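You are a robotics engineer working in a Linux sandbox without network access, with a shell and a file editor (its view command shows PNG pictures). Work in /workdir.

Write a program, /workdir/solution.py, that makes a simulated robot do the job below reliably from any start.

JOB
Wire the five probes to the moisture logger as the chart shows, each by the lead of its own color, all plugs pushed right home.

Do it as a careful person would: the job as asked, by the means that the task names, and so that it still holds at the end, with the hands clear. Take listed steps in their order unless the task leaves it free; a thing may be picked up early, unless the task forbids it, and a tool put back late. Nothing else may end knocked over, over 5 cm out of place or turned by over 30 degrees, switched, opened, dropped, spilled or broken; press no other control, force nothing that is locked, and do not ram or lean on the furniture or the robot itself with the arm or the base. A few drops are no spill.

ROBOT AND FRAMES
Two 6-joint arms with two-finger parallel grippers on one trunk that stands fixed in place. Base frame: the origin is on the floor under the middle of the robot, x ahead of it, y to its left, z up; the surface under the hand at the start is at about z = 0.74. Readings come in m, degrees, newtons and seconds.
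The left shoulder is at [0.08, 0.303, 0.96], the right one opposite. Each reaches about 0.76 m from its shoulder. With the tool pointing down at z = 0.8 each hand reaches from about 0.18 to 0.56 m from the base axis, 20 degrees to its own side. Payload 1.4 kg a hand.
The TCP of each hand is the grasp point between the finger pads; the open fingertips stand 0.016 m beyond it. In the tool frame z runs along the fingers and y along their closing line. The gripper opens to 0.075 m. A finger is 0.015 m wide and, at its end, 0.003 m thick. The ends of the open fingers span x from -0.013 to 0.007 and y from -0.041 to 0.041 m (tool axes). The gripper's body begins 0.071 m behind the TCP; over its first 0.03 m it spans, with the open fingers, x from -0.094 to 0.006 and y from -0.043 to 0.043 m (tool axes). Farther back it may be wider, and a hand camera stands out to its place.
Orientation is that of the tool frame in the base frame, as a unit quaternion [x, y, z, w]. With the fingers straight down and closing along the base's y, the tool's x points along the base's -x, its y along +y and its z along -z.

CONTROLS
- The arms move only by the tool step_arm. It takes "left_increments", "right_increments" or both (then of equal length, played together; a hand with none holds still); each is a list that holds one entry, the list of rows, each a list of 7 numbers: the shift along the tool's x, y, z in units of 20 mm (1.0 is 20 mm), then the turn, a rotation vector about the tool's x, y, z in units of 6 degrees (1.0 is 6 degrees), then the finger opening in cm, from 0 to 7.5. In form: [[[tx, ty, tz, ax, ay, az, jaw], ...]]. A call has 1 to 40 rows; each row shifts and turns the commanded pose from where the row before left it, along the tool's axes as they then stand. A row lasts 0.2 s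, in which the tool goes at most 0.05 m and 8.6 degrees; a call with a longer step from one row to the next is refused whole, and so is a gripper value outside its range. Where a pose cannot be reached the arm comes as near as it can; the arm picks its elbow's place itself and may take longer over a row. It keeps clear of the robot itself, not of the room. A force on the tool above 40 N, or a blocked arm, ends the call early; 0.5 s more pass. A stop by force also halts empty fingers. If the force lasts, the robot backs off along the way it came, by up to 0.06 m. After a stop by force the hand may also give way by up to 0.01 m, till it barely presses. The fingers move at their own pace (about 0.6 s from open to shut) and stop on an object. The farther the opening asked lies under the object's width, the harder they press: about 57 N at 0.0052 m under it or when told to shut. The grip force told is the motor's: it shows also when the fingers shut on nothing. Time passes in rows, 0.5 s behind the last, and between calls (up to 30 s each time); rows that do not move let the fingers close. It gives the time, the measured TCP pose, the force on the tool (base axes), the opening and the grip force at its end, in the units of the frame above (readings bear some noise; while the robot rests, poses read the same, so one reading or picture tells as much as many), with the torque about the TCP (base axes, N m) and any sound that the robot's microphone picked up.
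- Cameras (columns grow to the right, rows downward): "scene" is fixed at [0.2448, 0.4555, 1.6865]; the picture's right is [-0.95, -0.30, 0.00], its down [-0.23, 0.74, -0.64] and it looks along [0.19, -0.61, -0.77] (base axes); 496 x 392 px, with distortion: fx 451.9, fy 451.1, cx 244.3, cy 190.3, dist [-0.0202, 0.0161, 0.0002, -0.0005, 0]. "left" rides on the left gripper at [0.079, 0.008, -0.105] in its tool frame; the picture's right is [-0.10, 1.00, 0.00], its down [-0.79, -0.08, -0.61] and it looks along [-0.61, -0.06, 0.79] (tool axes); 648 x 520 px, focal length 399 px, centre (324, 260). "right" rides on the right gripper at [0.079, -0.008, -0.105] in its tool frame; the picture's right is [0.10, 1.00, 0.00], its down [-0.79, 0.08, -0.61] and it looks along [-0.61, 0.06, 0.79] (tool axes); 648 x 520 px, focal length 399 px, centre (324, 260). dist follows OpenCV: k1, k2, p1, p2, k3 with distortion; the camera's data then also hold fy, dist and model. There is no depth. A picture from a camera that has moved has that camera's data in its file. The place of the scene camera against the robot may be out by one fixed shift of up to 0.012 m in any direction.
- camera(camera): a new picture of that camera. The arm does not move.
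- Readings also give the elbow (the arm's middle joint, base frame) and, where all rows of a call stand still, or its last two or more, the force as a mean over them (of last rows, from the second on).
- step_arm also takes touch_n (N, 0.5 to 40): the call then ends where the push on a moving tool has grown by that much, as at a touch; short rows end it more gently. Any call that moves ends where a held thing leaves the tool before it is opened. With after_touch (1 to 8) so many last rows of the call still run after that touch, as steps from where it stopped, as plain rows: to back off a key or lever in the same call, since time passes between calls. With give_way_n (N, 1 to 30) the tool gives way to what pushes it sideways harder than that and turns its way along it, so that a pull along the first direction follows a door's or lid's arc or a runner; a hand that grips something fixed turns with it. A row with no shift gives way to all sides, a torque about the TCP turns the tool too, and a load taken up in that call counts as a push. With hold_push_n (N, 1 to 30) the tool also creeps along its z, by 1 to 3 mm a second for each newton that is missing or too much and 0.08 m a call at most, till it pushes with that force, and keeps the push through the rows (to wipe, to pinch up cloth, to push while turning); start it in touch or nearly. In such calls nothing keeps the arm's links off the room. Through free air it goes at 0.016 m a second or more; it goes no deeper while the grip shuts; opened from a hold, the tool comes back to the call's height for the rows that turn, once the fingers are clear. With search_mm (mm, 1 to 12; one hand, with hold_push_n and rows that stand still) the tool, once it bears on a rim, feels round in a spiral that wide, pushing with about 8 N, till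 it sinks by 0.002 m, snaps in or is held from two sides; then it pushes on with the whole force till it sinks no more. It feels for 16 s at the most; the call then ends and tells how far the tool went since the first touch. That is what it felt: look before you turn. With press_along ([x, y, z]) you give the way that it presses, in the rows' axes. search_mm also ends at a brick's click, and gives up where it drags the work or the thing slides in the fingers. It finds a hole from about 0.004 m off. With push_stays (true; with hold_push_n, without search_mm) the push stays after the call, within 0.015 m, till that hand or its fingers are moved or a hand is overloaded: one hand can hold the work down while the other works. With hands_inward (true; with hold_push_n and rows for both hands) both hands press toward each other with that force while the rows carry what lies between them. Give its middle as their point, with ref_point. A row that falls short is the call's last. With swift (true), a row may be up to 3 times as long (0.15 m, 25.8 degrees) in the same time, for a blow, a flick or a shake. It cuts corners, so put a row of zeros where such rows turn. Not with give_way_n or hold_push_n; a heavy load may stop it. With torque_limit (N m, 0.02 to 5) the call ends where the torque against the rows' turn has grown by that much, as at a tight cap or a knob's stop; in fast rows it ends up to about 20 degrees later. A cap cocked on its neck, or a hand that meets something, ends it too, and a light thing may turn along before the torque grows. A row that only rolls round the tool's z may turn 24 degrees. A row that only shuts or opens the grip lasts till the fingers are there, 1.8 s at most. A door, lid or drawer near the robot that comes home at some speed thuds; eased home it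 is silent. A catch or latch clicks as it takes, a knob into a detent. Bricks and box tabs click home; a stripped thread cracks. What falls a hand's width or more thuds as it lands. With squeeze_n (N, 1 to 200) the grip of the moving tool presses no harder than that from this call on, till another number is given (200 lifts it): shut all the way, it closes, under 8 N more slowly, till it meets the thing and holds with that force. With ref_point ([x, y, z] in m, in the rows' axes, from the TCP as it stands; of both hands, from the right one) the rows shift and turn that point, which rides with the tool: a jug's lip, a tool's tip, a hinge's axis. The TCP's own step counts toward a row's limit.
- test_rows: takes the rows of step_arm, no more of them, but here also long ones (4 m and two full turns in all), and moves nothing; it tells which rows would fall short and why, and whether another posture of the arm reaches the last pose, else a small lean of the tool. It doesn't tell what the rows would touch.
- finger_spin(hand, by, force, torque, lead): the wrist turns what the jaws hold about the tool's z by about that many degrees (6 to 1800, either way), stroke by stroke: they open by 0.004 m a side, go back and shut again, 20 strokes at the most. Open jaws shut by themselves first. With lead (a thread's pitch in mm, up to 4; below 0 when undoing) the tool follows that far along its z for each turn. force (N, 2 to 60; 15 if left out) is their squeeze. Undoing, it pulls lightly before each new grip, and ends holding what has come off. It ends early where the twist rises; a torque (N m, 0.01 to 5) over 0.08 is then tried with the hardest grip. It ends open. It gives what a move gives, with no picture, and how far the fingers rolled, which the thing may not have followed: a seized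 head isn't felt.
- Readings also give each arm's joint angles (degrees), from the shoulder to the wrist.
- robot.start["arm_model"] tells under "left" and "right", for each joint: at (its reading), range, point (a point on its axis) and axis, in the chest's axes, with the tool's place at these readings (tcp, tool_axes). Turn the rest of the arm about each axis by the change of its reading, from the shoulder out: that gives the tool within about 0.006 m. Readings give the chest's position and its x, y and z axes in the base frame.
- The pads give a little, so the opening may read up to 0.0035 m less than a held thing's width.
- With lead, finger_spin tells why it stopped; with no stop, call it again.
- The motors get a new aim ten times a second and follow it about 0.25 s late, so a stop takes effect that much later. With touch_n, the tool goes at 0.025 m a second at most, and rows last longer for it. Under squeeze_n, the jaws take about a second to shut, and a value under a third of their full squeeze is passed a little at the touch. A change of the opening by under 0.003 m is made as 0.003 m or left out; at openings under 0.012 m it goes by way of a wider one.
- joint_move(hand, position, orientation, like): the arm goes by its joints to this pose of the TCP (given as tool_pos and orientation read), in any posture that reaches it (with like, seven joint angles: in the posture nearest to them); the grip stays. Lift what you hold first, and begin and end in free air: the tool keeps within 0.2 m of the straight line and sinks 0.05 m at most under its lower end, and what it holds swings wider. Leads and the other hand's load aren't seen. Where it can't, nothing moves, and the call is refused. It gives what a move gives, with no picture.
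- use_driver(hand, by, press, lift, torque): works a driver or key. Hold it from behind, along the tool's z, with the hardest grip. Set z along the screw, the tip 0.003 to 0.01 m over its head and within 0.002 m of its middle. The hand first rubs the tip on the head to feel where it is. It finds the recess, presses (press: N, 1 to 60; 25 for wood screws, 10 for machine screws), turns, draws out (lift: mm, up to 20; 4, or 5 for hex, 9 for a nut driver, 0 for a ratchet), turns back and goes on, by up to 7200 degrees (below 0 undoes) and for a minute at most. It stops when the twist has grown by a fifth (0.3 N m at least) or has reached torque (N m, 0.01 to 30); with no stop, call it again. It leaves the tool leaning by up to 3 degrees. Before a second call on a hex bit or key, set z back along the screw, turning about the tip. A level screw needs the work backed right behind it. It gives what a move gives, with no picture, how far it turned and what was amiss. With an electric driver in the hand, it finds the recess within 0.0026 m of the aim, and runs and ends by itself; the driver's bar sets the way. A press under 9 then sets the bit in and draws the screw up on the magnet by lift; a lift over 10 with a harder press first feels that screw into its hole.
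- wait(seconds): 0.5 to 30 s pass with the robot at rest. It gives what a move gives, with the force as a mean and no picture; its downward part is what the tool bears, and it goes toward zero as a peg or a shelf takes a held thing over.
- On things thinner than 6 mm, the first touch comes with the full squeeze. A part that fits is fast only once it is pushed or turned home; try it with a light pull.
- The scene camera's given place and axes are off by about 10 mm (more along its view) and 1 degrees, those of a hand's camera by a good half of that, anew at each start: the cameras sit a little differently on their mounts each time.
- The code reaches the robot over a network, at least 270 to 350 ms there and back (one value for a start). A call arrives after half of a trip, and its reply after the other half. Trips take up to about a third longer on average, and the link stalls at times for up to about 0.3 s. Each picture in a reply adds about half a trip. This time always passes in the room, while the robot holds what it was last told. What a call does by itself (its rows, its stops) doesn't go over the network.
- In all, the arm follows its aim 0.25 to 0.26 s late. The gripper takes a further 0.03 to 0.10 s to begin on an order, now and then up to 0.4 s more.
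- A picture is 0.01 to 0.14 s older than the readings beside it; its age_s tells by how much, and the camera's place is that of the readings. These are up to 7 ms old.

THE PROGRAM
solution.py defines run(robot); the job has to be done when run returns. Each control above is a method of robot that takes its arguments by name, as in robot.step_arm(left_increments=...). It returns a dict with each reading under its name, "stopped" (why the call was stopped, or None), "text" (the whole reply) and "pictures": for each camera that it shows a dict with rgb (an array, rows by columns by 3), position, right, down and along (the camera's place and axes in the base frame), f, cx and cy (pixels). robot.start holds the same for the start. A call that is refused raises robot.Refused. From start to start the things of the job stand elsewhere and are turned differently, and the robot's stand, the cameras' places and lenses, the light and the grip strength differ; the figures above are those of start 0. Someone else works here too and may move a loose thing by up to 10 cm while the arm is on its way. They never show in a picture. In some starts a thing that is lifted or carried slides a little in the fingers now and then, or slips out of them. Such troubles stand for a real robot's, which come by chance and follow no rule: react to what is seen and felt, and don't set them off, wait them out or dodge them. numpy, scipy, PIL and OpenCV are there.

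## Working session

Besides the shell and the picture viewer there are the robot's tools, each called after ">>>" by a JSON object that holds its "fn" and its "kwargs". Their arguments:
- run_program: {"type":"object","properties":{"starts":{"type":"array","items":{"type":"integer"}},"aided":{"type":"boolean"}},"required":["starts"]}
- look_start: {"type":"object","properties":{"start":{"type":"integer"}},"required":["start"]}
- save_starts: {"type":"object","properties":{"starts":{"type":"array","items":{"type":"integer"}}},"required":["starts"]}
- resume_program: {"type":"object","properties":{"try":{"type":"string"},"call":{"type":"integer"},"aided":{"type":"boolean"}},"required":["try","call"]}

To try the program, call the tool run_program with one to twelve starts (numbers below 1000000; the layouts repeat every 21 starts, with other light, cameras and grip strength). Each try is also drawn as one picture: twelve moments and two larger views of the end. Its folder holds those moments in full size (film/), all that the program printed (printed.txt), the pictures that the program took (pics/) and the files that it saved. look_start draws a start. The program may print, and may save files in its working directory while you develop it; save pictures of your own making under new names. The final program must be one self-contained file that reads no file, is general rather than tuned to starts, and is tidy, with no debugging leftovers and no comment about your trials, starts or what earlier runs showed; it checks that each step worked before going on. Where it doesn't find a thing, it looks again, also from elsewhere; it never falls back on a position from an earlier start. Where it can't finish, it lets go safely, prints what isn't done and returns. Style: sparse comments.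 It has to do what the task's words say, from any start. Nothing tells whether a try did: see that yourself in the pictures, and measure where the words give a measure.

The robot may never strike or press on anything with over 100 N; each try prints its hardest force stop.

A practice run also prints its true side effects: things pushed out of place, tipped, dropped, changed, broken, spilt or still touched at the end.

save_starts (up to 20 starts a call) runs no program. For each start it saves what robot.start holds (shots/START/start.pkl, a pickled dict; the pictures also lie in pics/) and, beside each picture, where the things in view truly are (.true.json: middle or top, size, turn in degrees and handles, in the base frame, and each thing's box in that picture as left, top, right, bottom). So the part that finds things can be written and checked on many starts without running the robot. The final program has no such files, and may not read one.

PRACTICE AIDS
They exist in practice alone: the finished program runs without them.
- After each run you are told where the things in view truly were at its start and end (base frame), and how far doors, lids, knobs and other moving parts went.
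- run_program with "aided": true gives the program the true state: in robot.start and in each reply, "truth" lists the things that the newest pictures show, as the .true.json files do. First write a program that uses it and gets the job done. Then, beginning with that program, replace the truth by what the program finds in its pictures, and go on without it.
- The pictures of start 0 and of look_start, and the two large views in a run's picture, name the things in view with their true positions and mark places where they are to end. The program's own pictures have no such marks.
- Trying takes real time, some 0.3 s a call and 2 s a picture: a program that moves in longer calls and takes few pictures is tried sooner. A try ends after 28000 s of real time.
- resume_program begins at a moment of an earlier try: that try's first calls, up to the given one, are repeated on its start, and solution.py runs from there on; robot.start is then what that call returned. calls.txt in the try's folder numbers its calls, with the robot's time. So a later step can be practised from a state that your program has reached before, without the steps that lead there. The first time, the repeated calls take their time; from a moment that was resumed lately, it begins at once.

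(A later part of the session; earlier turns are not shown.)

```bash
cd /workdir && ls && cat build.sh && wc -l src/*.py && cat src/core.py
```

```text
build.sh
dev.py
e1.py
e2.py
e3.py
e4.py
e5.py
e6.py
e7.py
e8.py
ecommon.py
hs.py
kin.py
m1.py
mont.py
obs.pkl
old
param
pics
runs
sh.py
shots
solution.py
src
start0
t1.py
t10.py
t11.py
t12.py
t13.py
t14.py
t2.out
t2.py
t3.py
t4.py
t5.py
t6.py
t7.py
t8.py
t9.py
tr.py
v
#!/bin/bash
cd /workdir; cat src/core.py src/dbg.py src/view.py src/arm.py src/see.py src/bench.py src/plan.py src/job.py $@ > solution.py; python3 -c "import ast;ast.parse(open('solution.py').read())"
  169 src/arm.py
  223 src/bench.py
  145 src/core.py
   65 src/dbg.py
   36 src/e20.py
  435 src/job.py
   89 src/motion0.py
  181 src/plan.py
  290 src/see.py
  133 src/view.py
 1766 total
import collections
import functools
import itertools

import cv2
import numpy as np
from scipy.optimize import least_squares
from scipy.sparse.csgraph import dijkstra
from scipy.spatial.transform import Rotation as Rot

UP = np.array([0.0, 0.0, 1.0])
JOINTS = [0, 1, 3, 4, 5, 6]
LAG_RISING = np.radians([0.24, 1.07, 0.72, 0.64, 0.66, 0.53])
LAG_FALLING = np.radians([-0.28, -1.06, -1.1, -0.68, -0.66, -0.58])
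STIFFNESS = np.array([80.0, 80, 80, 10, 10, 10])
# A finger in sections along the tool's z: z, x of its sloping flank, thickness.
FINGER = [(0.016, -0.004, 0.003), (0.0, -0.016, 0.006), (-0.03, -0.042, 0.016), (-0.054, -0.094, 0.028)]
FINGERTIPS = np.array([[0.0024, -0.0411, 0.016], [0.0024, 0.0411, 0.016]])

TABLE, PORT_Z, PROBE_TOP, SOCKET_Z = 0.74, 0.7853, 0.79, 0.81
PORT_PITCH, PORT_RADIUS, PORT_SETBACK, SOCKET_RADIUS = 0.0454, 0.0095, 0.004, 0.014
PLUG_RADIUS, PLUG_HALF, PIN_RADIUS, PIN_LENGTH = 0.0065, 0.0142, 0.002, 0.014
MAP_CORNER, MAP_SIZE, MAP_CELL = np.array([0.1, -1.1]), (230, 550), 0.004
CORD_RADIUS, LEAD_LENGTH = 0.002, 0.53
PINCH, LEVER, HOVER, TRAVEL_Z = np.array([-0.001, 0.0, 0.0095]), 0.033, 0.06, 0.89
COLOURS = ("blue", "green", "yellow", "white", "red")
ENDS = ("port", "probe")

Grasp = collections.namedtuple("Grasp", "cost arm centre axis radius tilt opening which", defaults=[None] * 7)


def unit(v):
    v = np.asarray(v, float)
    return v / max(np.linalg.norm(v), 1e-12)


def norm(v):
    return float(np.linalg.norm(v))


def turn(v):
    return cv2.Rodrigues(np.asarray(v, float))[0]


def turn_of(R):
    return Rot.from_matrix(R).as_rotvec()


def heading(deg):
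    return np.array([np.cos(np.radians(deg)), np.sin(np.radians(deg)), 0.0])


def frame(z, x):
    """Axes with the given z and with x as near to the given one as can be."""
    z = unit(z)
    x = unit(x - np.dot(x, z) * z)
    return np.column_stack([x, np.cross(z, x), z])


def wrap(angle):
    return (angle + np.pi) % (2 * np.pi) - np.pi


def flat(v):
    return np.asarray(v, float) * [1, 1, 0]


def at_height(p, z):
    return flat(p) + UP * z


def lengths(v):
    return np.linalg.norm(v, axis=-1)


def circle(radius, count=36):
    angle = np.linspace(0, 2 * np.pi, count, endpoint=False)
    return radius * np.column_stack([np.cos(angle), np.sin(angle), 0 * angle])


def turns(axis, angles):
    return Rot.from_rotvec(np.multiply.outer(np.atleast_1d(angles), axis)).as_matrix()


class Kinematics:
    """A base yaw, three parallel pitch joints, a wrist yaw and a roll."""

    def __init__(self, start, side):
        model = start["arm_model"][side]
        chest = np.array(start["chest position"])
        self.at = np.radians(model["at"])[JOINTS]
        self.range = np.radians(model["range"])[JOINTS]
        self.point = np.array(model["point"])[JOINTS] + chest
        self.axis = np.array([unit(model["axis"][k]) for k in JOINTS])
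        self.tcp = np.array(model["tcp"]) + chest
        self.axes = Rot.from_matrix(np.array(model["tool_axes"]).T).as_matrix()
        wrist = self.point[5] + self.axis[5] * np.dot(self.point[4] - self.point[5], self.axis[5])
        self.wrist = self.axes.T @ (wrist - self.tcp)
        outward = np.cross(self.axis[1], UP)
        self.bearing = np.arctan2(outward[1], outward[0])
        chain = np.vstack([self.point[1:4], wrist]) - self.point[0]
        chain = chain @ outward - 1j * chain[:, 2]
        self.shoulder, self.links = chain[0], np.diff(chain)
        self.pitch = np.arctan2(-self.axes[2, 2], self.axes[:, 2] @ outward)
        self.yaw = np.arcsin(self.axes[:, 2] @ self.axis[1])
        self.yaw_sign = np.sign(np.cross(self.axis[4], self.axes[:, 2]) @ self.axis[1])

    def forward(self, q):
        """The tool's position and axes, and a point on each joint's axis."""
        R, t = np.eye(3), np.zeros(3)
        points = np.empty((6, 3))
        for i, d in enumerate(q - self.at):
            points[i] = R @ self.point[i] + t
            R = R @ turn(self.axis[i] * d)
            t = points[i] - R @ self.point[i]
        return R @ self.tcp + t, R @ self.axes, points

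    def inverse(self, p, R):
        """Joint angles for one pose or many; NaN where the arm is too short."""
        single = np.ndim(R) == 2 and np.ndim(p) == 1
        R = np.reshape(R, (-1, 3, 3))
        w = p + R @ self.wrist - self.point[0]
        R = np.broadcast_to(R, (len(w), 3, 3))
        z = R[:, :, 2]
        bearing = np.arctan2(w[:, 1], w[:, 0])
        c, s = np.cos(bearing), np.sin(bearing)
        pitch = wrap(np.arctan2(-z[:, 2], z[:, 0] * c + z[:, 1] * s) - self.pitch)
        upper, fore, last = self.links
        span = np.hypot(w[:, 0], w[:, 1]) - 1j * w[:, 2] - self.shoulder - last * np.exp(1j * pitch)
        cosine = (abs(span) ** 2 - abs(upper) ** 2 - abs(fore) ** 2) / (2 * abs(upper * fore))
        elbow = np.arccos(np.clip(cosine, -1, 1)) - np.angle(fore / upper)
        lift = np.angle(span / (upper + fore * np.exp(1j * elbow)))
        yaw = (np.arcsin(np.clip(z[:, 1] * c - z[:, 0] * s, -1, 1)) - self.yaw) * self.yaw_sign
        swivel = wrap(bearing - self.bearing)
        rest = (turns(UP, swivel) @ turns(self.axis[1], pitch) @ turns(self.axis[4], yaw)).transpose(0, 2, 1)
        roll = Rot.from_matrix(rest @ R @ self.axes.T).as_rotvec() @ self.axis[5]
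        q = np.column_stack([swivel * self.axis[0, 2], lift, elbow, pitch - lift - elbow, yaw, roll])
        q = wrap(q + self.at)
        q[np.abs(cosine) > 1] = np.nan
        return q[0] if single else q

    def margin(self, q):
        """Degrees to the nearest joint stop; a straight elbow and a sideways wrist count as stops."""
        room = np.degrees(np.minimum(q - self.range[:, 0], self.range[:, 1] - q)) - [0, 0, 10, 0, 12, 0]
        return np.nan_to_num(room, nan=-99).min(axis=-1)
```

```bash
cd /workdir && cat src/dbg.py src/view.py src/arm.py
```

```text
import os, pickle, time
np.set_printoptions(precision=1,suppress=True,linewidth=250)
_LOG=open('log.txt','w') if not globals().get('OFFLINE') else None
_N=[0,0]
RESUME=open('/workdir/param').read().strip() if not globals().get('OFFLINE') else ''
VIEWS=[]
TRUTH={}
def log(*a):
    print(*a,file=_LOG,flush=True)
class Spy:
    def __init__(s,robot): s.r=robot; s.start=robot.start; s.Refused=robot.Refused
    def __getattr__(s,name):
        def f(**k):
            _N[0]+=1
            r=getattr(s.r,name)(**k)
            if name=='step_arm': _N[1]=_N[0]
            if name=='camera' and k['camera']!='scene':
                s.last=r; TRUTH['now']=r.get('truth',[]); TRUTH['pic']=r['pictures'][k['camera']]
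            return r
        return f
def trace(x,reply=None):
    if reply is None:
        x.n=_N[0]; x.truth=TRUTH.get('now'); x.picture=TRUTH.get('pic')
        VIEWS.append(dict(n=x.n,side=x.arm.side,opening=x.opening,errors=x.arm.errors.copy(),truth=x.truth,q=x.q,held=x.held,picture={k:v for k,v in x.picture.items() if k!='rgb'}))
        log(f'#{_N[0]} pic',x.arm.side,'p',x.p*1000)
    else:
        extra=[l for l in reply['text'].split('\n') if not any(w in l[:24] for w in ('t:','_tool_pos','_orientation','_ft_','_opening','_finger','_joint','_elbow','chest','_mean','joints allow')) or l.startswith('stopped')]
        log(f'#{_N[0]}',x.side,'t',reply['t'],'p',1000*x.pose()[0],'lag',1000*(x.aim[0]-x.told[0]),'F',np.array(reply[x.side+'_ft_force']),'open',round(x.opening*1000,1),reply[x.side+'_finger_force'],extra or '')
def dump(job):
    pickle.dump(dict(views=VIEWS,start={k:v for k,v in job.robot.start.items()},errors={a.side:a.errors for a in job.arms},bench={k:v for k,v in job.bench.__dict__.items()}),open('state.pkl','wb'))
def true_plugs(view,colour):
    out=[]
    for t in view.truth or []:
        if t['name']==colour+' probe plug': out.append(t)
    return out
def true_held(view,colour):
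    T=true_plugs(view,colour)
    if not T: return ''
    t=min(T,key=lambda t:norm(np.array(t['centre'])-view.p))
    return f"true {t['centre']} tilt {t['tilt']} yaw {t['yaw']}"
def checkpoint(job):
    log('CHECKPOINT',_N[1])
    pickle.dump(dict(start=dict(job.robot.start),n=_N[1],busy=job.busy and job.busy.side,bench=job.bench.__dict__,arms=[{k:v for k,v in a.__dict__.items() if k not in ('robot','kin')} for a in job.arms]),open(f'ck{_N[1]}.pkl','wb'))
def restore(robot):
    S=pickle.load(open(RESUME,'rb')); spy=Spy(robot); spy.start=S['start']; job=Job(spy); _N[0]=_N[1]=S['n']
    job.bench.__dict__.update(S['bench'])
    for a,d in zip(job.arms,S['arms']):
        a.__dict__.update(d)
        if a.side==S['busy']: job.busy=a
    return job
def true_alpha(view,colour):
    T=true_plugs(view,colour)
    if not T: return ''
    t=min(T,key=lambda t:norm(np.array(t['centre'])-view.p))
    A=np.arange(-30,130,0.5); ax=np.column_stack([np.sin(np.radians(A)),0*A,np.cos(np.radians(A))])
    tilt=np.degrees(np.arccos(-(ax@view.R.T)[:,2])); tilt=np.minimum(tilt,180-tilt); e=abs(tilt-t['tilt'])
    k=[i for i in range(1,len(A)-1) if e[i]<=e[i-1] and e[i]<e[i+1] and e[i]<3]
    return 'TRUE '+'/'.join('%.0f'%A[i] for i in k)
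def true_all(view,colour,job):
    T=view.truth or []
    lg=[t for t in T if 'logger' in t['name']]
    if lg and view.arm is job.nearest(job.bench.ports()[2]): TRUTH['off']=flat(job.bench.boxes()[0][0]-lg[0]['centre'])
    return 'TRUE '+' '.join(str((np.array(t['centre'])+TRUTH.get('off',0))*1000)+str(t['tilt']) for t in true_plugs(view,colour))


class View:
    """A picture of a hand camera, placed by that arm's calibration."""

    def __init__(self, picture, arm):
        self.arm, self.opening, self.held = arm, arm.opening, arm.held
        self.rgb = np.ascontiguousarray(picture["rgb"][..., :3])
        self.focal, self.centre = float(picture["f"]), np.array([picture["cx"], picture["cy"]], float)
        self.size = np.array(self.rgb.shape[1::-1])
        self.tone = np.log(cv2.GaussianBlur(self.rgb.astype(np.float32), (0, 0), 0.7) + 8)
        self.warm, self.cool = self.tone[..., 0] - self.tone[..., 1], self.tone[..., 2] - self.tone[..., 1]
        self.bright = self.tone.max(axis=2)
        self.table = (self.warm < -0.17) & (self.cool > -0.3) & (self.cool < 0.12)
        self.level = np.median(self.bright[self.table]) if self.table.any() else 4.5
        R = camera_axes(picture) @ arm.mount[1].T
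        self.q = arm.kin.inverse(np.array(picture["position"]) - R @ arm.mount[0], R)
        if np.isnan(self.q).any():
            self.q = arm.q
        self.place()

    def place(self):
        self.p, self.R = self.arm.pose(self.q)
        self.origin, self.axes = self.arm.eye(self.p, self.R)
        hidden = np.zeros(self.rgb.shape[:2], np.uint8)
        parts = [[(x, y, z) for x in (0.007, -0.094) for y in (-0.09, 0.09) for z in (-0.054, -0.1)]]
        for sign in (-1, 1):
            cuts = [[(x, sign * (self.opening / 2 + y), z) for x in (0.007, flank) for y in (0, thick + 0.002)]
                    for z, flank, thick in FINGER]
            parts += [a + b for a, b in zip(cuts, cuts[1:])]
        if self.held is not None:
            tip, axis = self.held
            ring = circle(1.0, 12) @ frame(axis, np.array([0.0, 1, 0])).T
            for radius, ends in ((PIN_RADIUS, (0, PIN_LENGTH)), (PLUG_RADIUS, (PIN_LENGTH, 0.06))):
                parts.append(np.vstack([tip - end * axis + radius * ring for end in ends]))
        for part in parts:
            cv2.fillConvexPoly(hidden, cv2.convexHull(np.int32(self.project(self.p + np.array(part) @ self.R.T))), 1)
        self.free = cv2.dilate(hidden, np.ones((5, 5), np.uint8)) == 0

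    def project(self, points):
        c = (points - self.origin) @ self.axes
        return c[..., :2] / np.maximum(c[..., 2:], 1e-3) * self.focal + self.centre

    def rays(self, uv):
        return (np.asarray(uv, float) - self.centre) / self.focal @ self.axes[:, :2].T + self.axes[:, 2]

    def on_plane(self, uv, z):
        d = self.rays(uv)
        return self.origin + d * (z - self.origin[2]) / np.minimum(d[..., 2:], -1e-3)

    def inside(self, uv, margin=0):
        return np.all((uv >= margin) & (uv < self.size - 1 - margin), axis=-1)

    def shows(self, points):
        uv = self.project(points)
        return self.inside(uv, 2) & (sample(self.free, uv) > 0.5)

    def shade(self, colour):
        """An image that is above zero where the picture has that colour."""
        warm, cool = self.warm, self.cool
        if colour == "white":
            terms = [0.2 - abs(warm), 0.2 - abs(cool + 0.04), self.bright - self.level - 0.2]
        else:
            terms = {"blue": [cool - 0.25], "green": [-cool - 0.3, -warm - 0.25], "red": [warm - 0.45, cool + 0.45],
                     "yellow": [-cool - 0.42, warm + 0.2, 0.27 - warm],
                     "wood": [warm - 0.15, -cool - 0.15]}[colour]
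        return np.min(terms, axis=0)

    def tint(self, colour):
        """An image that goes evenly from 0 on the table to about 1 on a lead of that colour."""
        if colour == "white":
            return 0.8 * (self.bright - self.level) + 1.2 * (self.warm + 0.37)
        if colour == "red":
            return (self.warm + 0.37) / 1.4
        return (self.cool + 0.06) / {"blue": 0.65, "green": -0.55, "yellow": -0.8}[colour]

    def from_above(self, z, cell=0.001):
        """Points of a level grid under the camera, and where each lies in the picture."""
        half = 1.25 * (self.origin[2] - z)
        steps = np.arange(-half, half, cell)
        points = np.dstack(np.meshgrid(steps, steps, [0.0], indexing="ij")) + at_height(self.origin, z)
        return points, self.project(points)


def camera_axes(picture):
    return Rot.from_matrix(np.column_stack([picture[k] for k in ("right", "down", "along")])).as_matrix()


def sample(image, uv):
    places = np.clip(uv, -9, 9999).astype(np.float32).reshape(-1, 2)
    grid = np.resize(places, (max(-(-len(places) // 1000), 1), 1000, 2))
    out = cv2.remap(np.float32(image), grid, None, cv2.INTER_LINEAR, borderMode=cv2.BORDER_REPLICATE)
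    return out.reshape((-1,) + image.shape[2:])[:len(places)].reshape(np.shape(uv)[:-1] + image.shape[2:])


def peaks(score, least, size):
    score = np.float32(score)
    return np.nonzero((score > least) & (score == cv2.dilate(score, np.ones((size, size), np.uint8))))


def hoop(*radii):
    n = max(radii)
    kernel = np.zeros((2 * n + 1, 2 * n + 1), np.uint8)
    for radius in radii:
        kernel[tuple(np.rint(circle(radius, 24)[:, :2].T + n).astype(int))] = 1
    return kernel


def fit_outline(view, image, outline, x, spread, reaches=(6, 3, 2), least=0.1):
    """Move a model until its outline lies on edges of the image.

    outline(x) gives points of the outline and points just outside them, where the image is lower;
    spread is how far each of the model's numbers may be off. Returns x and which points lie on an edge.
    """
    x = first = np.array(x, float)
    for reach in reaches:
        uv, outer = (view.project(points) for points in outline(x))
        normal = (outer - uv) / np.maximum(lengths(outer - uv), 1e-9)[:, None]
        steps = np.arange(-reach - 1, reach + 1.01, 0.5)
        profile = sample(image, uv[:, None] + steps[:, None] * normal[:, None])
        drop = profile[:, :-4] - profile[:, 4:]
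        weight = np.maximum(drop - 0.7 * drop.max(axis=1, keepdims=True), 0) ** 2 + 1e-12
        weight *= np.abs(np.arange(drop.shape[1]) - drop.argmax(axis=1)[:, None]) <= 3
        shift = weight @ steps[2:-2] / weight.sum(axis=1)
        seen = (drop.max(axis=1) > least) & view.inside(uv, 3)
        edge = np.sum(uv * normal, axis=1) + shift

        def misses(y):
            return np.sum(view.project(outline(y)[0]) * normal, axis=1) - edge

        x = least_squares(lambda y: np.r_[misses(y)[seen], (y - first) / spread], x, x_scale=spread,
                          loss="cauchy", f_scale=max(0.6, reach / 4), max_nfev=12).x
    return x, seen & (np.abs(misses(x)) < 1.0)


class Arm:
    """One arm. Its poses are true ones: the readings as corrected by the calibration."""

    def __init__(self, robot, side):
        self.robot, self.side = robot, side
        self.sign = 1 if side == "left" else -1
        self.kin = Kinematics(robot.start, side)
        self.base = flat(self.kin.point[0])
        self.errors, self.snapped = np.zeros(12), False
        self.read(robot.start)
        p, R = self.aim = self.kin.forward(self.q)[:2]
        picture = robot.start["pictures"][side]
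        self.mount = R.T @ (picture["position"] - p), R.T @ camera_axes(picture)
        self.jaw, self.held = 7.5, None

    def read(self, reply):
        side = self.side
        self.told = np.array(reply[side + "_tool_pos"]), Rot.from_quat(reply[side + "_orientation"]).as_matrix()
        self.q = self.kin.inverse(*self.told)
        if np.isnan(self.q).any():
            self.q = np.radians(reply[side + "_joint angles"])[JOINTS]
        self.opening = reply[side + "_opening"]
        self.snapped = self.snapped or "snap" in reply["text"]

    def pose(self, q=None):
        return self.kin.forward((self.q if q is None else q) + self.errors[:6])[:2]

    def eye(self, p, R):
        return p + R @ (self.mount[0] + self.errors[6:9]), R @ turn(self.errors[9:]) @ self.mount[1]

    def joints(self, p, R):
        return self.kin.inverse(p, R) - self.errors[:6]

    def margin(self, p, R):
        return self.kin.margin(self.joints(p, R))

    def upright(self, p, toward, lean=0.0):
        """Fingers down, the camera to one side, then leant so that the fingers point away from the base."""
        return turn(np.cross(unit(flat(p) - self.base), UP) * np.radians(lean)) @ frame(-UP, toward)

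    def look(self):
        view = View(self.robot.camera(camera=self.side)["pictures"][self.side], self)
        self.q = view.q
        trace(view)
        return view

    def play(self, track, rest=2, **options):
        """Command a row of joint angles, as finely as the rows ask. False if the arm was stopped."""
        poses, last = [], self.kin.inverse(*self.aim)
        for q in track:
            probe = [self.kin.forward(last + (q - last) * u)[:2] for u in np.linspace(0, 1, 9)]
            need = max(max(norm(b[0] - a[0]) / 0.036, np.degrees(norm(turn_of(a[1].T @ b[1]))) / 7)
                       for a, b in zip(probe, probe[1:]))
            count = max(int(np.ceil(8 * need)), 1)
            poses += [self.kin.forward(last + (q - last) * k / count)[:2] for k in range(1, count + 1)]
            last = q
        poses += (poses[-1:] or [self.aim]) * rest
        for k in range(0, len(poses), 40):
            rows = []
            for p, R in poses[k:k + 40]:
                shift, spin = self.aim[1].T @ (p - self.aim[0]), np.degrees(turn_of(self.aim[1].T @ R))
                rows.append([float(v) for v in (*shift / 0.02, *spin / 6, self.jaw)])
                self.aim = p, R
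            reply = self.robot.step_arm(**{self.side + "_increments": [rows]}, **options)
            self.read(reply)
            trace(self, reply)
            if reply["stopped"] or "out of reach" in reply["text"]:
                self.settle()
                return False
        return True

    def settle(self):
        """Make the commanded pose known again after a call that ended early."""
        p, R = self.aim = self.told
        try:
            self.read(self.robot.joint_move(hand=self.side, position=p.tolist(),
                                            orientation=Rot.from_matrix(R).as_quat().tolist()))
        except self.robot.Refused:
            pass

    def leading(self, track):
        """The aims that bring the joints, which lag by their friction, along a track."""
        aims, q, aim = [], self.q, self.kin.inverse(*self.aim)
        for target in track:
            moves = np.abs(target - q) > np.radians(0.08)
            aim = np.where(moves, target + np.where(target > q, LAG_RISING, LAG_FALLING), aim)
            q = np.where(moves, target, q)
            aims.append(aim)
        return aims

    def line(self, start, end, step):
        (p0, R0), (p1, R1) = start, end
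        spin = turn_of(R0.T @ R1)
        count = int(np.ceil(max(norm(p1 - p0) / step, np.degrees(norm(spin)) / 6, 1)))
        return [(p0 + (p1 - p0) * k / count, R0 @ turn(spin * k / count)) for k in range(1, count + 1)]

    def follow(self, poses, rest=2):
        track = [self.joints(*pose) for pose in poses]
        return self.play(self.leading([q for q in track if self.kin.margin(q) > -6]), rest)

    def move(self, p, R=None, step=0.025, rest=2):
        now = self.pose()
        return self.follow(self.line(now, (p, now[1] if R is None else R), step), rest)

    def swing(self, p, R, rest=3):
        return self.play(self.leading([self.joints(p, R)]), rest)

    def travel(self, p, R):
        """Go up, across above all that stands on the table, and down."""
        def raised(p, R):
            rise = max(TRAVEL_Z - hand_at(p, R, self.opening)[:, 2].min(), 0)
            places = p + rise * (UP + np.outer(np.arange(0, 1.01, 0.1), unit(self.base - flat(p))))
            return places[np.minimum(self.margin(places, R), 2).argmax()], R

        now = self.pose()
        first, last = raised(*now), raised(p, R)
        track = np.linspace(self.joints(*first), self.joints(*last), 40)
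        if np.isnan(track).any():
            return False
        count = np.degrees(np.abs(track[-1] - track[0]) * [1.5, 1.5, 1.5, 1, 1, 1]).max() / 6
        across = [raised(*self.pose(q)) for q in np.linspace(track[0], track[-1], int(count) + 2)[1:]]
        return self.follow(self.line(now, first, 0.03) + across + self.line(last, (p, R), 0.025))

    def inch(self, step, rest=2):
        """Turn joints by small angles against their friction; the others get an aim that leaves them where they are."""
        lag = np.where(step > 0, LAG_RISING, LAG_FALLING)
        lead = (self.kin.inverse(*self.aim) - self.q) / lag
        lead = lag * np.where(lead > 0.4, np.minimum(lead, 2), 0.9)
        return self.play([self.q + np.where(abs(step) > 0.001, step + lead, (LAG_RISING + LAG_FALLING) / 2)], rest)

    def tip(self):
        p, R = self.pose()
        return p + R @ self.held[0]

    def jacobian(self):
        p, R, points = self.kin.forward(self.q)
        axes = np.array([turn_of(self.kin.forward(self.q + 1e-3 * step)[1] @ R.T) for step in np.eye(6)]) / 1e-3
        return np.cross(axes, p + R @ self.held[0] - points).T

    def rise(self, height):
        """Move the held tip up or down by the shoulder alone, along an arc that friction cannot bend."""
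        z = self.tip()[2]
        self.inch(np.eye(6)[1] * height / self.jacobian()[2, 1])
        return self.tip()[2] - z

    def steer(self, target):
        """Move the held tip by the wrist alone onto the shoulder's arc through the target."""
        for _ in range(4):
            step, jacobian = np.zeros(6), self.jacobian()
            step[3:5] = np.linalg.solve(jacobian[:, [1, 3, 4]], target - self.tip())[1:]
            if norm(jacobian @ step) < 0.0004:
                break
            self.inch(np.clip(step, -0.04, 0.04))

    def press(self, force, rows=1, q=None):
        """Aim the joints so far beyond where they stand that the held tip bears with this force."""
        spring = force @ self.jacobian() / STIFFNESS
        q = self.q if q is None else q
        aim = q + spring + np.clip(2 * spring + 10 * (q - self.q), LAG_FALLING, LAG_RISING)
        return self.play(np.linspace(self.kin.inverse(*self.aim), aim, rows + 1)[1:], 1)

    def grip(self, jaw, rest=1, **options):
        self.jaw = jaw
        return self.play([], rest, **options)

    def holds(self, radius):
        return abs(self.opening - 2 * radius + 0.001) < 0.0022
```

```bash
cd /workdir && cat src/see.py
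```

```text
def find_fingertips(views):
    """The pixels of the open fingertips: what is never table in any of the pictures is finger."""
    warm = np.min([cv2.GaussianBlur(view.warm, (0, 0), 0.8) for view in views], axis=0)
    tips = []
    for left, root in ((150, 130), (370, 470)):
        part = warm[150:300, left:left + 130]
        mask = np.uint8(part > (np.median(part[:15]) + np.median(warm[310:340, root:root + 30])) / 2)
        count, labels, stats, _ = cv2.connectedComponentsWithStats(
            cv2.morphologyEx(mask, cv2.MORPH_OPEN, np.ones((3, 3))))
        if count < 2:
            return None
        v, u = np.nonzero(labels == 1 + stats[1:, 4].argmax())
        tips.append([left + u[v < v.min() + 5].mean(), 150 + v.min()])
    tips = np.array(tips)
    return tips if tips[:, 1].min() > 152 and 180 < norm(tips[0] - tips[1]) < 285 else None


def find_rings(view):
    """The pixels of the middles of the free ports: grey discs on black."""
    points, uv = view.from_above(PORT_Z)
    grey = view.tone.mean(axis=2)
    plan = sample(grey, uv)
    score = cv2.erode(plan * view.shows(points), hoop(6)) - cv2.dilate(plan, hoop(13))
    found = []
    for centre in points[peaks(cv2.GaussianBlur(score, (0, 0), 1), 0.2, 15)]:
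        def outline(x):
            stretch = np.array([[1 + x[2], x[4], 0], [x[4], 1 + x[3], 0], [0, 0, 1]])
            return [centre + flat(x[:3]) + circle(PORT_RADIUS * k) @ stretch for k in (1, 1.01)]

        x, good = fit_outline(view, grey, outline, np.zeros(5), np.array([0.005, 0.005, 0.2, 0.2, 0.1]), (4, 2))
        if good.mean() > 0.75:
            found.append(view.project(centre + flat(x[:3])))
    return np.reshape(found, (-1, 2))


def find_sockets(view):
    """The colour and the pixel of each free socket: an evenly coloured disc with a dark hole."""
    points, uv = view.from_above(SOCKET_Z)
    plan = sample(view.bright, uv)
    low, high = cv2.erode(plan, hoop(6, 10)), cv2.dilate(plan, hoop(6, 10))
    depth = np.maximum(low - cv2.GaussianBlur(plan, (0, 0), 0.8), 0) * (high - low < 0.3) * view.shows(points)
    found = []
    for i, j in zip(*peaks(depth, 0.12, 15)):
        rim = view.project(points[i, j] + circle(0.008, 12))
        colours = [c for c in COLOURS if np.mean(sample(view.shade(c), rim) > 0) > 0.8]
        near = np.s_[max(i - 3, 0):i + 4, max(j - 3, 0):j + 4]
        if colours:
            found.append((colours[0], np.average(uv[near].reshape(-1, 2), axis=0, weights=depth[near].ravel())))
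    return found


def row_of_ports(points):
    """Which of the points are five in a row at the ports' pitch, from the robot's left to its right."""
    for first, last in itertools.permutations(points, 2):
        if first[1] > last[1] and abs(norm(last - first) / (4 * PORT_PITCH) - 1) < 0.15:
            gaps = lengths(np.linspace(first, last, 5)[:, None] - points)
            if gaps.min(axis=1).max() < 0.006:
                return gaps.argmin(axis=1)
    return None


def marks_on(view, centre, axis, along, across=(0,)):
    """Pixels of a grid, given in mm along and across rods, as these face the camera."""
    side = np.cross(axis, centre - view.origin)
    side /= lengths(side)[..., None]
    grid = np.array(list(itertools.product(along, across))) / 1000
    return view.project(centre[..., None, :] + grid[:, :1] * axis[..., None, :] + grid[:, 1:] * side[..., None, :])


def plug_likeness(view, colour, centre, axis):
    """How well the body of a plug at each of these poses fills a patch of its colour: up to 2."""
    tint = view.tint(colour)
    core = marks_on(view, centre, axis, (-10, -5, 0, 5, 10))
    full = np.maximum(sample(tint, core).mean(axis=-1, keepdims=True), 0.6)

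    def share(along, across):
        return np.clip(3 * sample(tint, marks_on(view, centre, axis, along, across)) / full - 1, 0, 1).mean(axis=-1)

    body = share((-12, -6, 0, 6, 12), (-4.5, 0, 4.5)) * np.minimum(
        1.6 * np.mean(sample(view.shade(colour), core) > 0, axis=-1), 1)
    return body + 0.5 * (1 - share((-10, 0, 10), (-9, 9))) + 0.5 * (1 - share((-19, 19), (-5, 5)))


def cylinder_outline(view, centre, axis, radius, half, ends=(-1, 1)):
    sight = centre - view.origin
    across = unit(np.cross(axis, sight))
    bulge = np.cross(axis, across) * np.sign(sight @ axis)
    edge = [(centre + s * half * axis + k * radius * across, k * across)
            for s in np.linspace(-0.85, 0.85, 8) for k in (-1, 1)]
    edge += [(centre + k * half * axis + radius * (np.cos(a) * across + k * np.sin(a) * bulge), k * axis)
             for a in np.radians(np.linspace(40, 140, 8)) for k in ends]
    points, outward = np.array(edge).transpose(1, 0, 2)
    return points, points + 1e-4 * outward


def find_plugs(view, colour, bench, z=TABLE + PLUG_RADIUS):
    """The middle, the heading of the pin and the score of each plug that lies level at that height."""
    tint = view.tint(colour)
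    width = cv2.distanceTransform(np.uint8((view.shade(colour) > -0.05) & (tint > 0.45)), cv2.DIST_L2, 5)
    v, u = peaks(width * view.free, 2, 3)
    points = view.on_plane(np.column_stack([u, v]), z)
    depth = (points - view.origin) @ view.axes[:, 2]
    radius = width[v, u] * depth / view.focal
    points = points[(radius > 0.0036) & (radius < 0.016) & (depth < 0.5) & bench.in_sight(view, points)][:1500]
    axes = circle(1.0, 36)
    centres = points[:, None, None] + np.array([-0.005, 0, 0.005])[:, None, None] * axes
    centres, axes = centres.reshape(-1, 3), np.broadcast_to(axes, centres.shape).reshape(-1, 3)
    score = plug_likeness(view, colour, centres, axes)
    centres, axes, score = centres[score > 1.5], axes[score > 1.5], score[score > 1.5]
    relief, body, pin = (sample(view.bright, marks_on(view, centres, axes, along))
                         for along in ((-22, -20, -18), (-5, 0, 5), (20, 22, 24)))
    score += 0.5 * np.clip((np.minimum(body.mean(axis=1), pin.mean(axis=1)) - relief.min(axis=1)) / 0.8, 0, 1)
    if colour == "white":
        score -= np.maximum(0.4 - sample(view.table, marks_on(view, centres, axes, (-15, 0, 15), (-13, 13))).mean(axis=1), 0)
    found = []
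    while len(score) and score.max() > 2.2 and len(found) < 4:
        centre, axis = centres[score.argmax()], axes[score.argmax()]

        def plug(x):
            return centre + flat(x[:3]) + x[3] * (view.origin - centre) / (view.origin - centre)[2], turn(UP * x[2]) @ axis

        x, good = fit_outline(view, np.clip(tint, 0.1, 0.9),
                              lambda x: cylinder_outline(view, *plug(x), PLUG_RADIUS, PLUG_HALF),
                              np.zeros(4), np.array([0.003, 0.003, 0.15, 0.006]), (5, 3, 2))
        if good.mean() > 0.36 and view.shows(centre + np.outer([-0.022, 0, 0.022], axis)).all():
            found.append((centre + flat(x[:3]), plug(x)[1], score.max(), good.mean()))
        offset = centres - centre
        score[(abs(offset @ axis) < 0.028) & (abs(offset @ np.cross(UP, axis)) < 0.01)] = 0
    return found


def find_cord(view, colour, bench):
    """Rows of: a point of a cord on the table, its direction there, and the width of bare table on both sides."""
    tint = view.tint(colour)
    v, u = np.nonzero((view.shade(colour) > -0.05) & (tint > 0.4) & view.free)
    points = view.on_plane(np.column_stack([u, v]), TABLE + 0.002)
    order = np.argsort(-tint[v, u])
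    points = points[order][np.unique(np.rint(points[order] / 0.004), axis=0, return_index=True)[1]]
    points = points[((points - view.origin) @ view.axes[:, 2] < 0.5) & bench.in_sight(view, points)]
    centres, axes = np.broadcast_arrays(points[:, None], circle(1.0, 36)[:18])
    line = sample(tint, marks_on(view, centres, axes, (-8, -4, 0, 4, 8))).mean(axis=-1)
    line -= np.maximum(sample(tint, marks_on(view, centres, axes, (-4, 0, 4), (-5, 5))), 0).mean(axis=-1)
    axes = axes[np.arange(len(points)), line.argmax(axis=1)]
    steps = np.arange(7, 24, 2)
    bare = sample(view.table, marks_on(view, points, axes, (-5, 5), np.r_[steps, -steps])) > 0.5
    room = 0.005 + 0.002 * np.cumprod(bare.reshape(len(points), 4, len(steps)).all(axis=1), axis=1).sum(axis=1)
    keep = (line.max(axis=1) > 0.35) & (room > 0.008)
    return np.column_stack([points, axes, room])[keep]


def merge_plugs(views, colour, bench):
    """The plugs that these pictures agree on, the surest first."""
    seen = [(centre, axis, (score - 2.1) * (0.3 + edges) * (unit(view.origin - centre)[2] / norm(view.origin - centre)) ** 2)
            for view in views for centre, axis, score, edges in find_plugs(view, colour, bench)]
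    centres, axes, weights = (np.array(part) for part in zip(*seen)) if seen else np.zeros((3, 0))
    plugs = []
    while weights.any() and len(plugs) < 2:
        close = lengths(centres[:, None] - centres) < 0.012
        group = close[(close @ weights).argmax()]
        best = (weights * group).argmax()
        plugs.append((centres[best], axes[best] * np.sign((weights * group) @ axes @ axes[best])))
        weights[group] = 0
    return plugs


def trace_cord(bench, colour):
    """The points of the cord that hang together with its loose plugs, and the way from each to the nearest tip."""
    plugs, cord = bench.plugs[colour], bench.cords[colour]
    for centre, axis in itertools.chain(*bench.plugs.values()):
        cord = cord[lengths(cord[:, :3] - centre - 0.003 * axis) > 0.03]
    if not plugs:
        return cord[:0], np.zeros(0)
    nodes = np.vstack([centre - 0.024 * axis for centre, axis in plugs] + [cord[:, :3]])
    gaps = lengths(nodes[:, None] - nodes)
    way = dijkstra(np.where(gaps < 0.025, gaps, 0), indices=range(len(plugs)), min_only=True)[len(plugs):]
    return cord[way < 0.45], way[way < 0.45] + 0.052


def read_chart(view):
    """The index of each colour's port. The rows run from port 1 down to port 5, each led by a disc of its colour."""
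    coloured, discs = [colour for colour in COLOURS if colour != "white"], []
    for colour in coloured:
        width = cv2.distanceTransform(np.uint8((view.shade(colour) > 0) & view.free), cv2.DIST_L2, 5)
        v, u = peaks(cv2.GaussianBlur(width, (0, 0), 1.5), 5, 15)
        discs.append(sorted(zip(u, v, width[v, u]), key=lambda disc: -disc[2])[:5])
    best = -np.inf, None
    for choice in map(np.array, itertools.product(*discs)):
        rays, radius = view.rays(choice[:, :2]), choice[:, 2].mean()
        order = np.argsort(-rays[:, 2] / lengths(rays))
        for gap in range(5) if choice[:, 2].min() > 0.75 * radius else ():
            rows = np.delete(np.arange(5), gap)
            step, first = np.polyfit(rows, choice[order, :2], 1)
            if lengths(first + np.outer(rows, step) - choice[order, :2]).max() < 0.3 * radius < norm(step) / 7 < radius / 2:
                white = sample(view.tone.min(axis=2), first + gap * step + circle(0.5 * radius, 12)[:, :2]).min()
                if white > best[0]:
                    best = white, {"white": gap, **{coloured[k]: int(row) for k, row in zip(order, rows)}}
    return best[1]


def held_likeness(view, colour, centre, axis):
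    """How well the edges of the body, the strain relief and the pin lie on edges of the picture."""
    across = np.cross(axis, centre - view.origin)
    across /= lengths(across)[:, None]
    near = np.cross(axis, across)

    def drop(image, inner, outer, angles):
        marks = [(a, r * np.cos(t), r * np.sin(t)) for a, r in (inner, outer) for t in np.radians(angles)]
        values = sample(image, view.project(centre[:, None] + np.array(marks) / 1000 @ np.stack([axis, near, across], axis=1)))
        return values[:, :len(angles)] - values[:, len(angles):]

    tint, light = np.clip(view.tint(colour), 0, 1), np.log(np.exp(view.bright) - 5)
    edges = [(tint, (13.5, 6.5), (14.9, 6.5), (-50, -30, -10, 10, 30, 50), 0.4, 3),
             (light, (-13.8, 4.5), (-14.8, 3.6), (-50, -25, 0, 25, 50), 0.7, 2),
             (light, (-24.2, 2.3), (-22.8, 2.6), (-90, -60, -30, 0, 30, 60, 90), 0.7, 1.5)]
    edges += [(tint, (a, 6), (a, 7), (-90, 90), 0.4, 0.7) for a in (-8, 0, 6, 12)]
    edges += [(light, (a, r + 0.5), (a, r - 0.5), (-90, 90), 0.7, 0.5) for a, r in ((-19, 3.3), (-22.5, 2.8))]
    score = sum(weight * np.tanh(drop(*edge) / scale).mean(axis=1) for *edge, scale, weight in edges)
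    pin = np.hstack([drop(view.tone, *edge) for edge in (((28, 0), (29.4, 0), (0,)), ((27.2, 1), (28.3, 1.8), (-90, 90)),
                                                         ((25, 1.5), (25, 2.5), (-90, 90)))])
    return score + 1.5 * np.tanh(lengths(pin) / 0.4).mean(axis=1)


def find_held(view, colour, least, most):
    """The tip and the axis, in the tool's axes, of a plug held between these angles to the fingers, or None."""
    def plugs(x):
        axis = np.column_stack([np.sin(x[:, 0]), 0 * x[:, 0], np.cos(x[:, 0])])
        return PINCH + x[:, 1:2] * axis + x[:, 2:] * [0, 1, 0], axis

    def best(likeness, *ranges):
        x = np.array(list(itertools.product(*ranges)))
        centre, axis = plugs(x)
        score = likeness(view, colour, view.p + centre @ view.R.T, axis @ view.R.T)
        return x[score > score.max() - 0.02].mean(axis=0), score.max()

    angles, shifts = np.radians(np.arange(least, most + 1)), np.arange(-0.009, 0.012, 0.0003)
    x, filled = best(plug_likeness, angles[::4], shifts[::3], [0])
    score = 0
    if filled < 1.4:
        log('  not held', filled, true_alpha(view, colour))
        return None
    for _ in range(2 * (least < 55)):
        x, _ = best(held_likeness, x[:1], x[1:2], np.linspace(-0.0015, 0.0015, 21))
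        x, score = best(held_likeness, angles, shifts, x[2:])
    (centre,), (axis,) = plugs(x[None])
    log('  held', view.n, colour, 'alpha', np.degrees(x[0]).round(1), x[1:3] * 1000, 'filled', filled.round(2), 'score', np.round(score, 1), true_alpha(view, colour))
    return centre + (PLUG_HALF + PIN_LENGTH) * axis, axis


def angle_of(plug):
    return np.degrees(np.arctan2(plug[1][0], plug[1][2]))


def level_grid(centre, yaw, half, cell):
    a, b = np.meshgrid(*(np.arange(-round(h / cell), round(h / cell) + 1) * cell for h in half), indexing="ij")
    return centre + a[..., None] * heading(yaw) + b[..., None] * heading(yaw + 90)


def pattern(view, points):
    """The fine detail that a picture shows on a level grid, and how far each place of it counts."""
    plan = sample(view.tone, view.project(points))
    seen = cv2.GaussianBlur(np.float32(cv2.erode(np.uint8(view.shows(points)), np.ones((9, 9)))), (0, 0), 1.5)
    return (cv2.GaussianBlur(plan, (0, 0), 1) - cv2.GaussianBlur(plan, (0, 0), 2.5)) * seen[..., None], seen


def match(wide, patch):
    """How well a pattern fits in a wider one, and by how many cells it then lies off the middle."""
    def product(a, b):
        return cv2.matchTemplate(np.float32(a), np.float32(b), cv2.TM_CCORR)

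    energy = np.sum(patch[0] ** 2, axis=2)
    shared = product(wide[1] ** 2, energy) + 0.1 * energy.sum()
    score = product(wide[0], patch[0]) / np.sqrt(shared * (abs(product(np.sum(wide[0] ** 2, axis=2), patch[1] ** 2)) + 0.1 * shared))
    i, j = np.add(np.unravel_index(score[1:-1, 1:-1].argmax(), np.subtract(score.shape, 2)), 1)
    fine = [np.clip((c - a) / max(4 * b - 2 * a - 2 * c, 1e-9), -1, 1) for a, b, c in (score[i - 1:i + 2, j], score[i, j - 1:j + 2])]
    return score[i, j], np.array([i, j]) + fine - np.array(score.shape) // 2


def find_hole(view, guess, reach):
    """The middle of the dark spot nearest to the guess, on the guess's level, or None."""
    points = level_grid(guess, 0, (reach + 0.004,) * 2, 0.0003)
    plan = cv2.GaussianBlur(sample(view.bright, view.project(points)), (0, 0), 1)
    seen = cv2.erode(np.uint8(view.shows(points)), hoop(9)) * (lengths(points - guess) < reach)
    depth = (cv2.erode(plan, hoop(9)) - cv2.dilate(plan, hoop(1, 3))) * seen
    if depth.max() < 0.25:
        return None
    near = lengths(points - points[np.unravel_index(depth.argmax(), depth.shape)]) < 0.0028
    dark = np.maximum(np.median(plan[near]) / 2 + plan[near].min() / 2 + 0.1 - plan[near], 0)
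    return np.average(points[near], axis=0, weights=dark)
```

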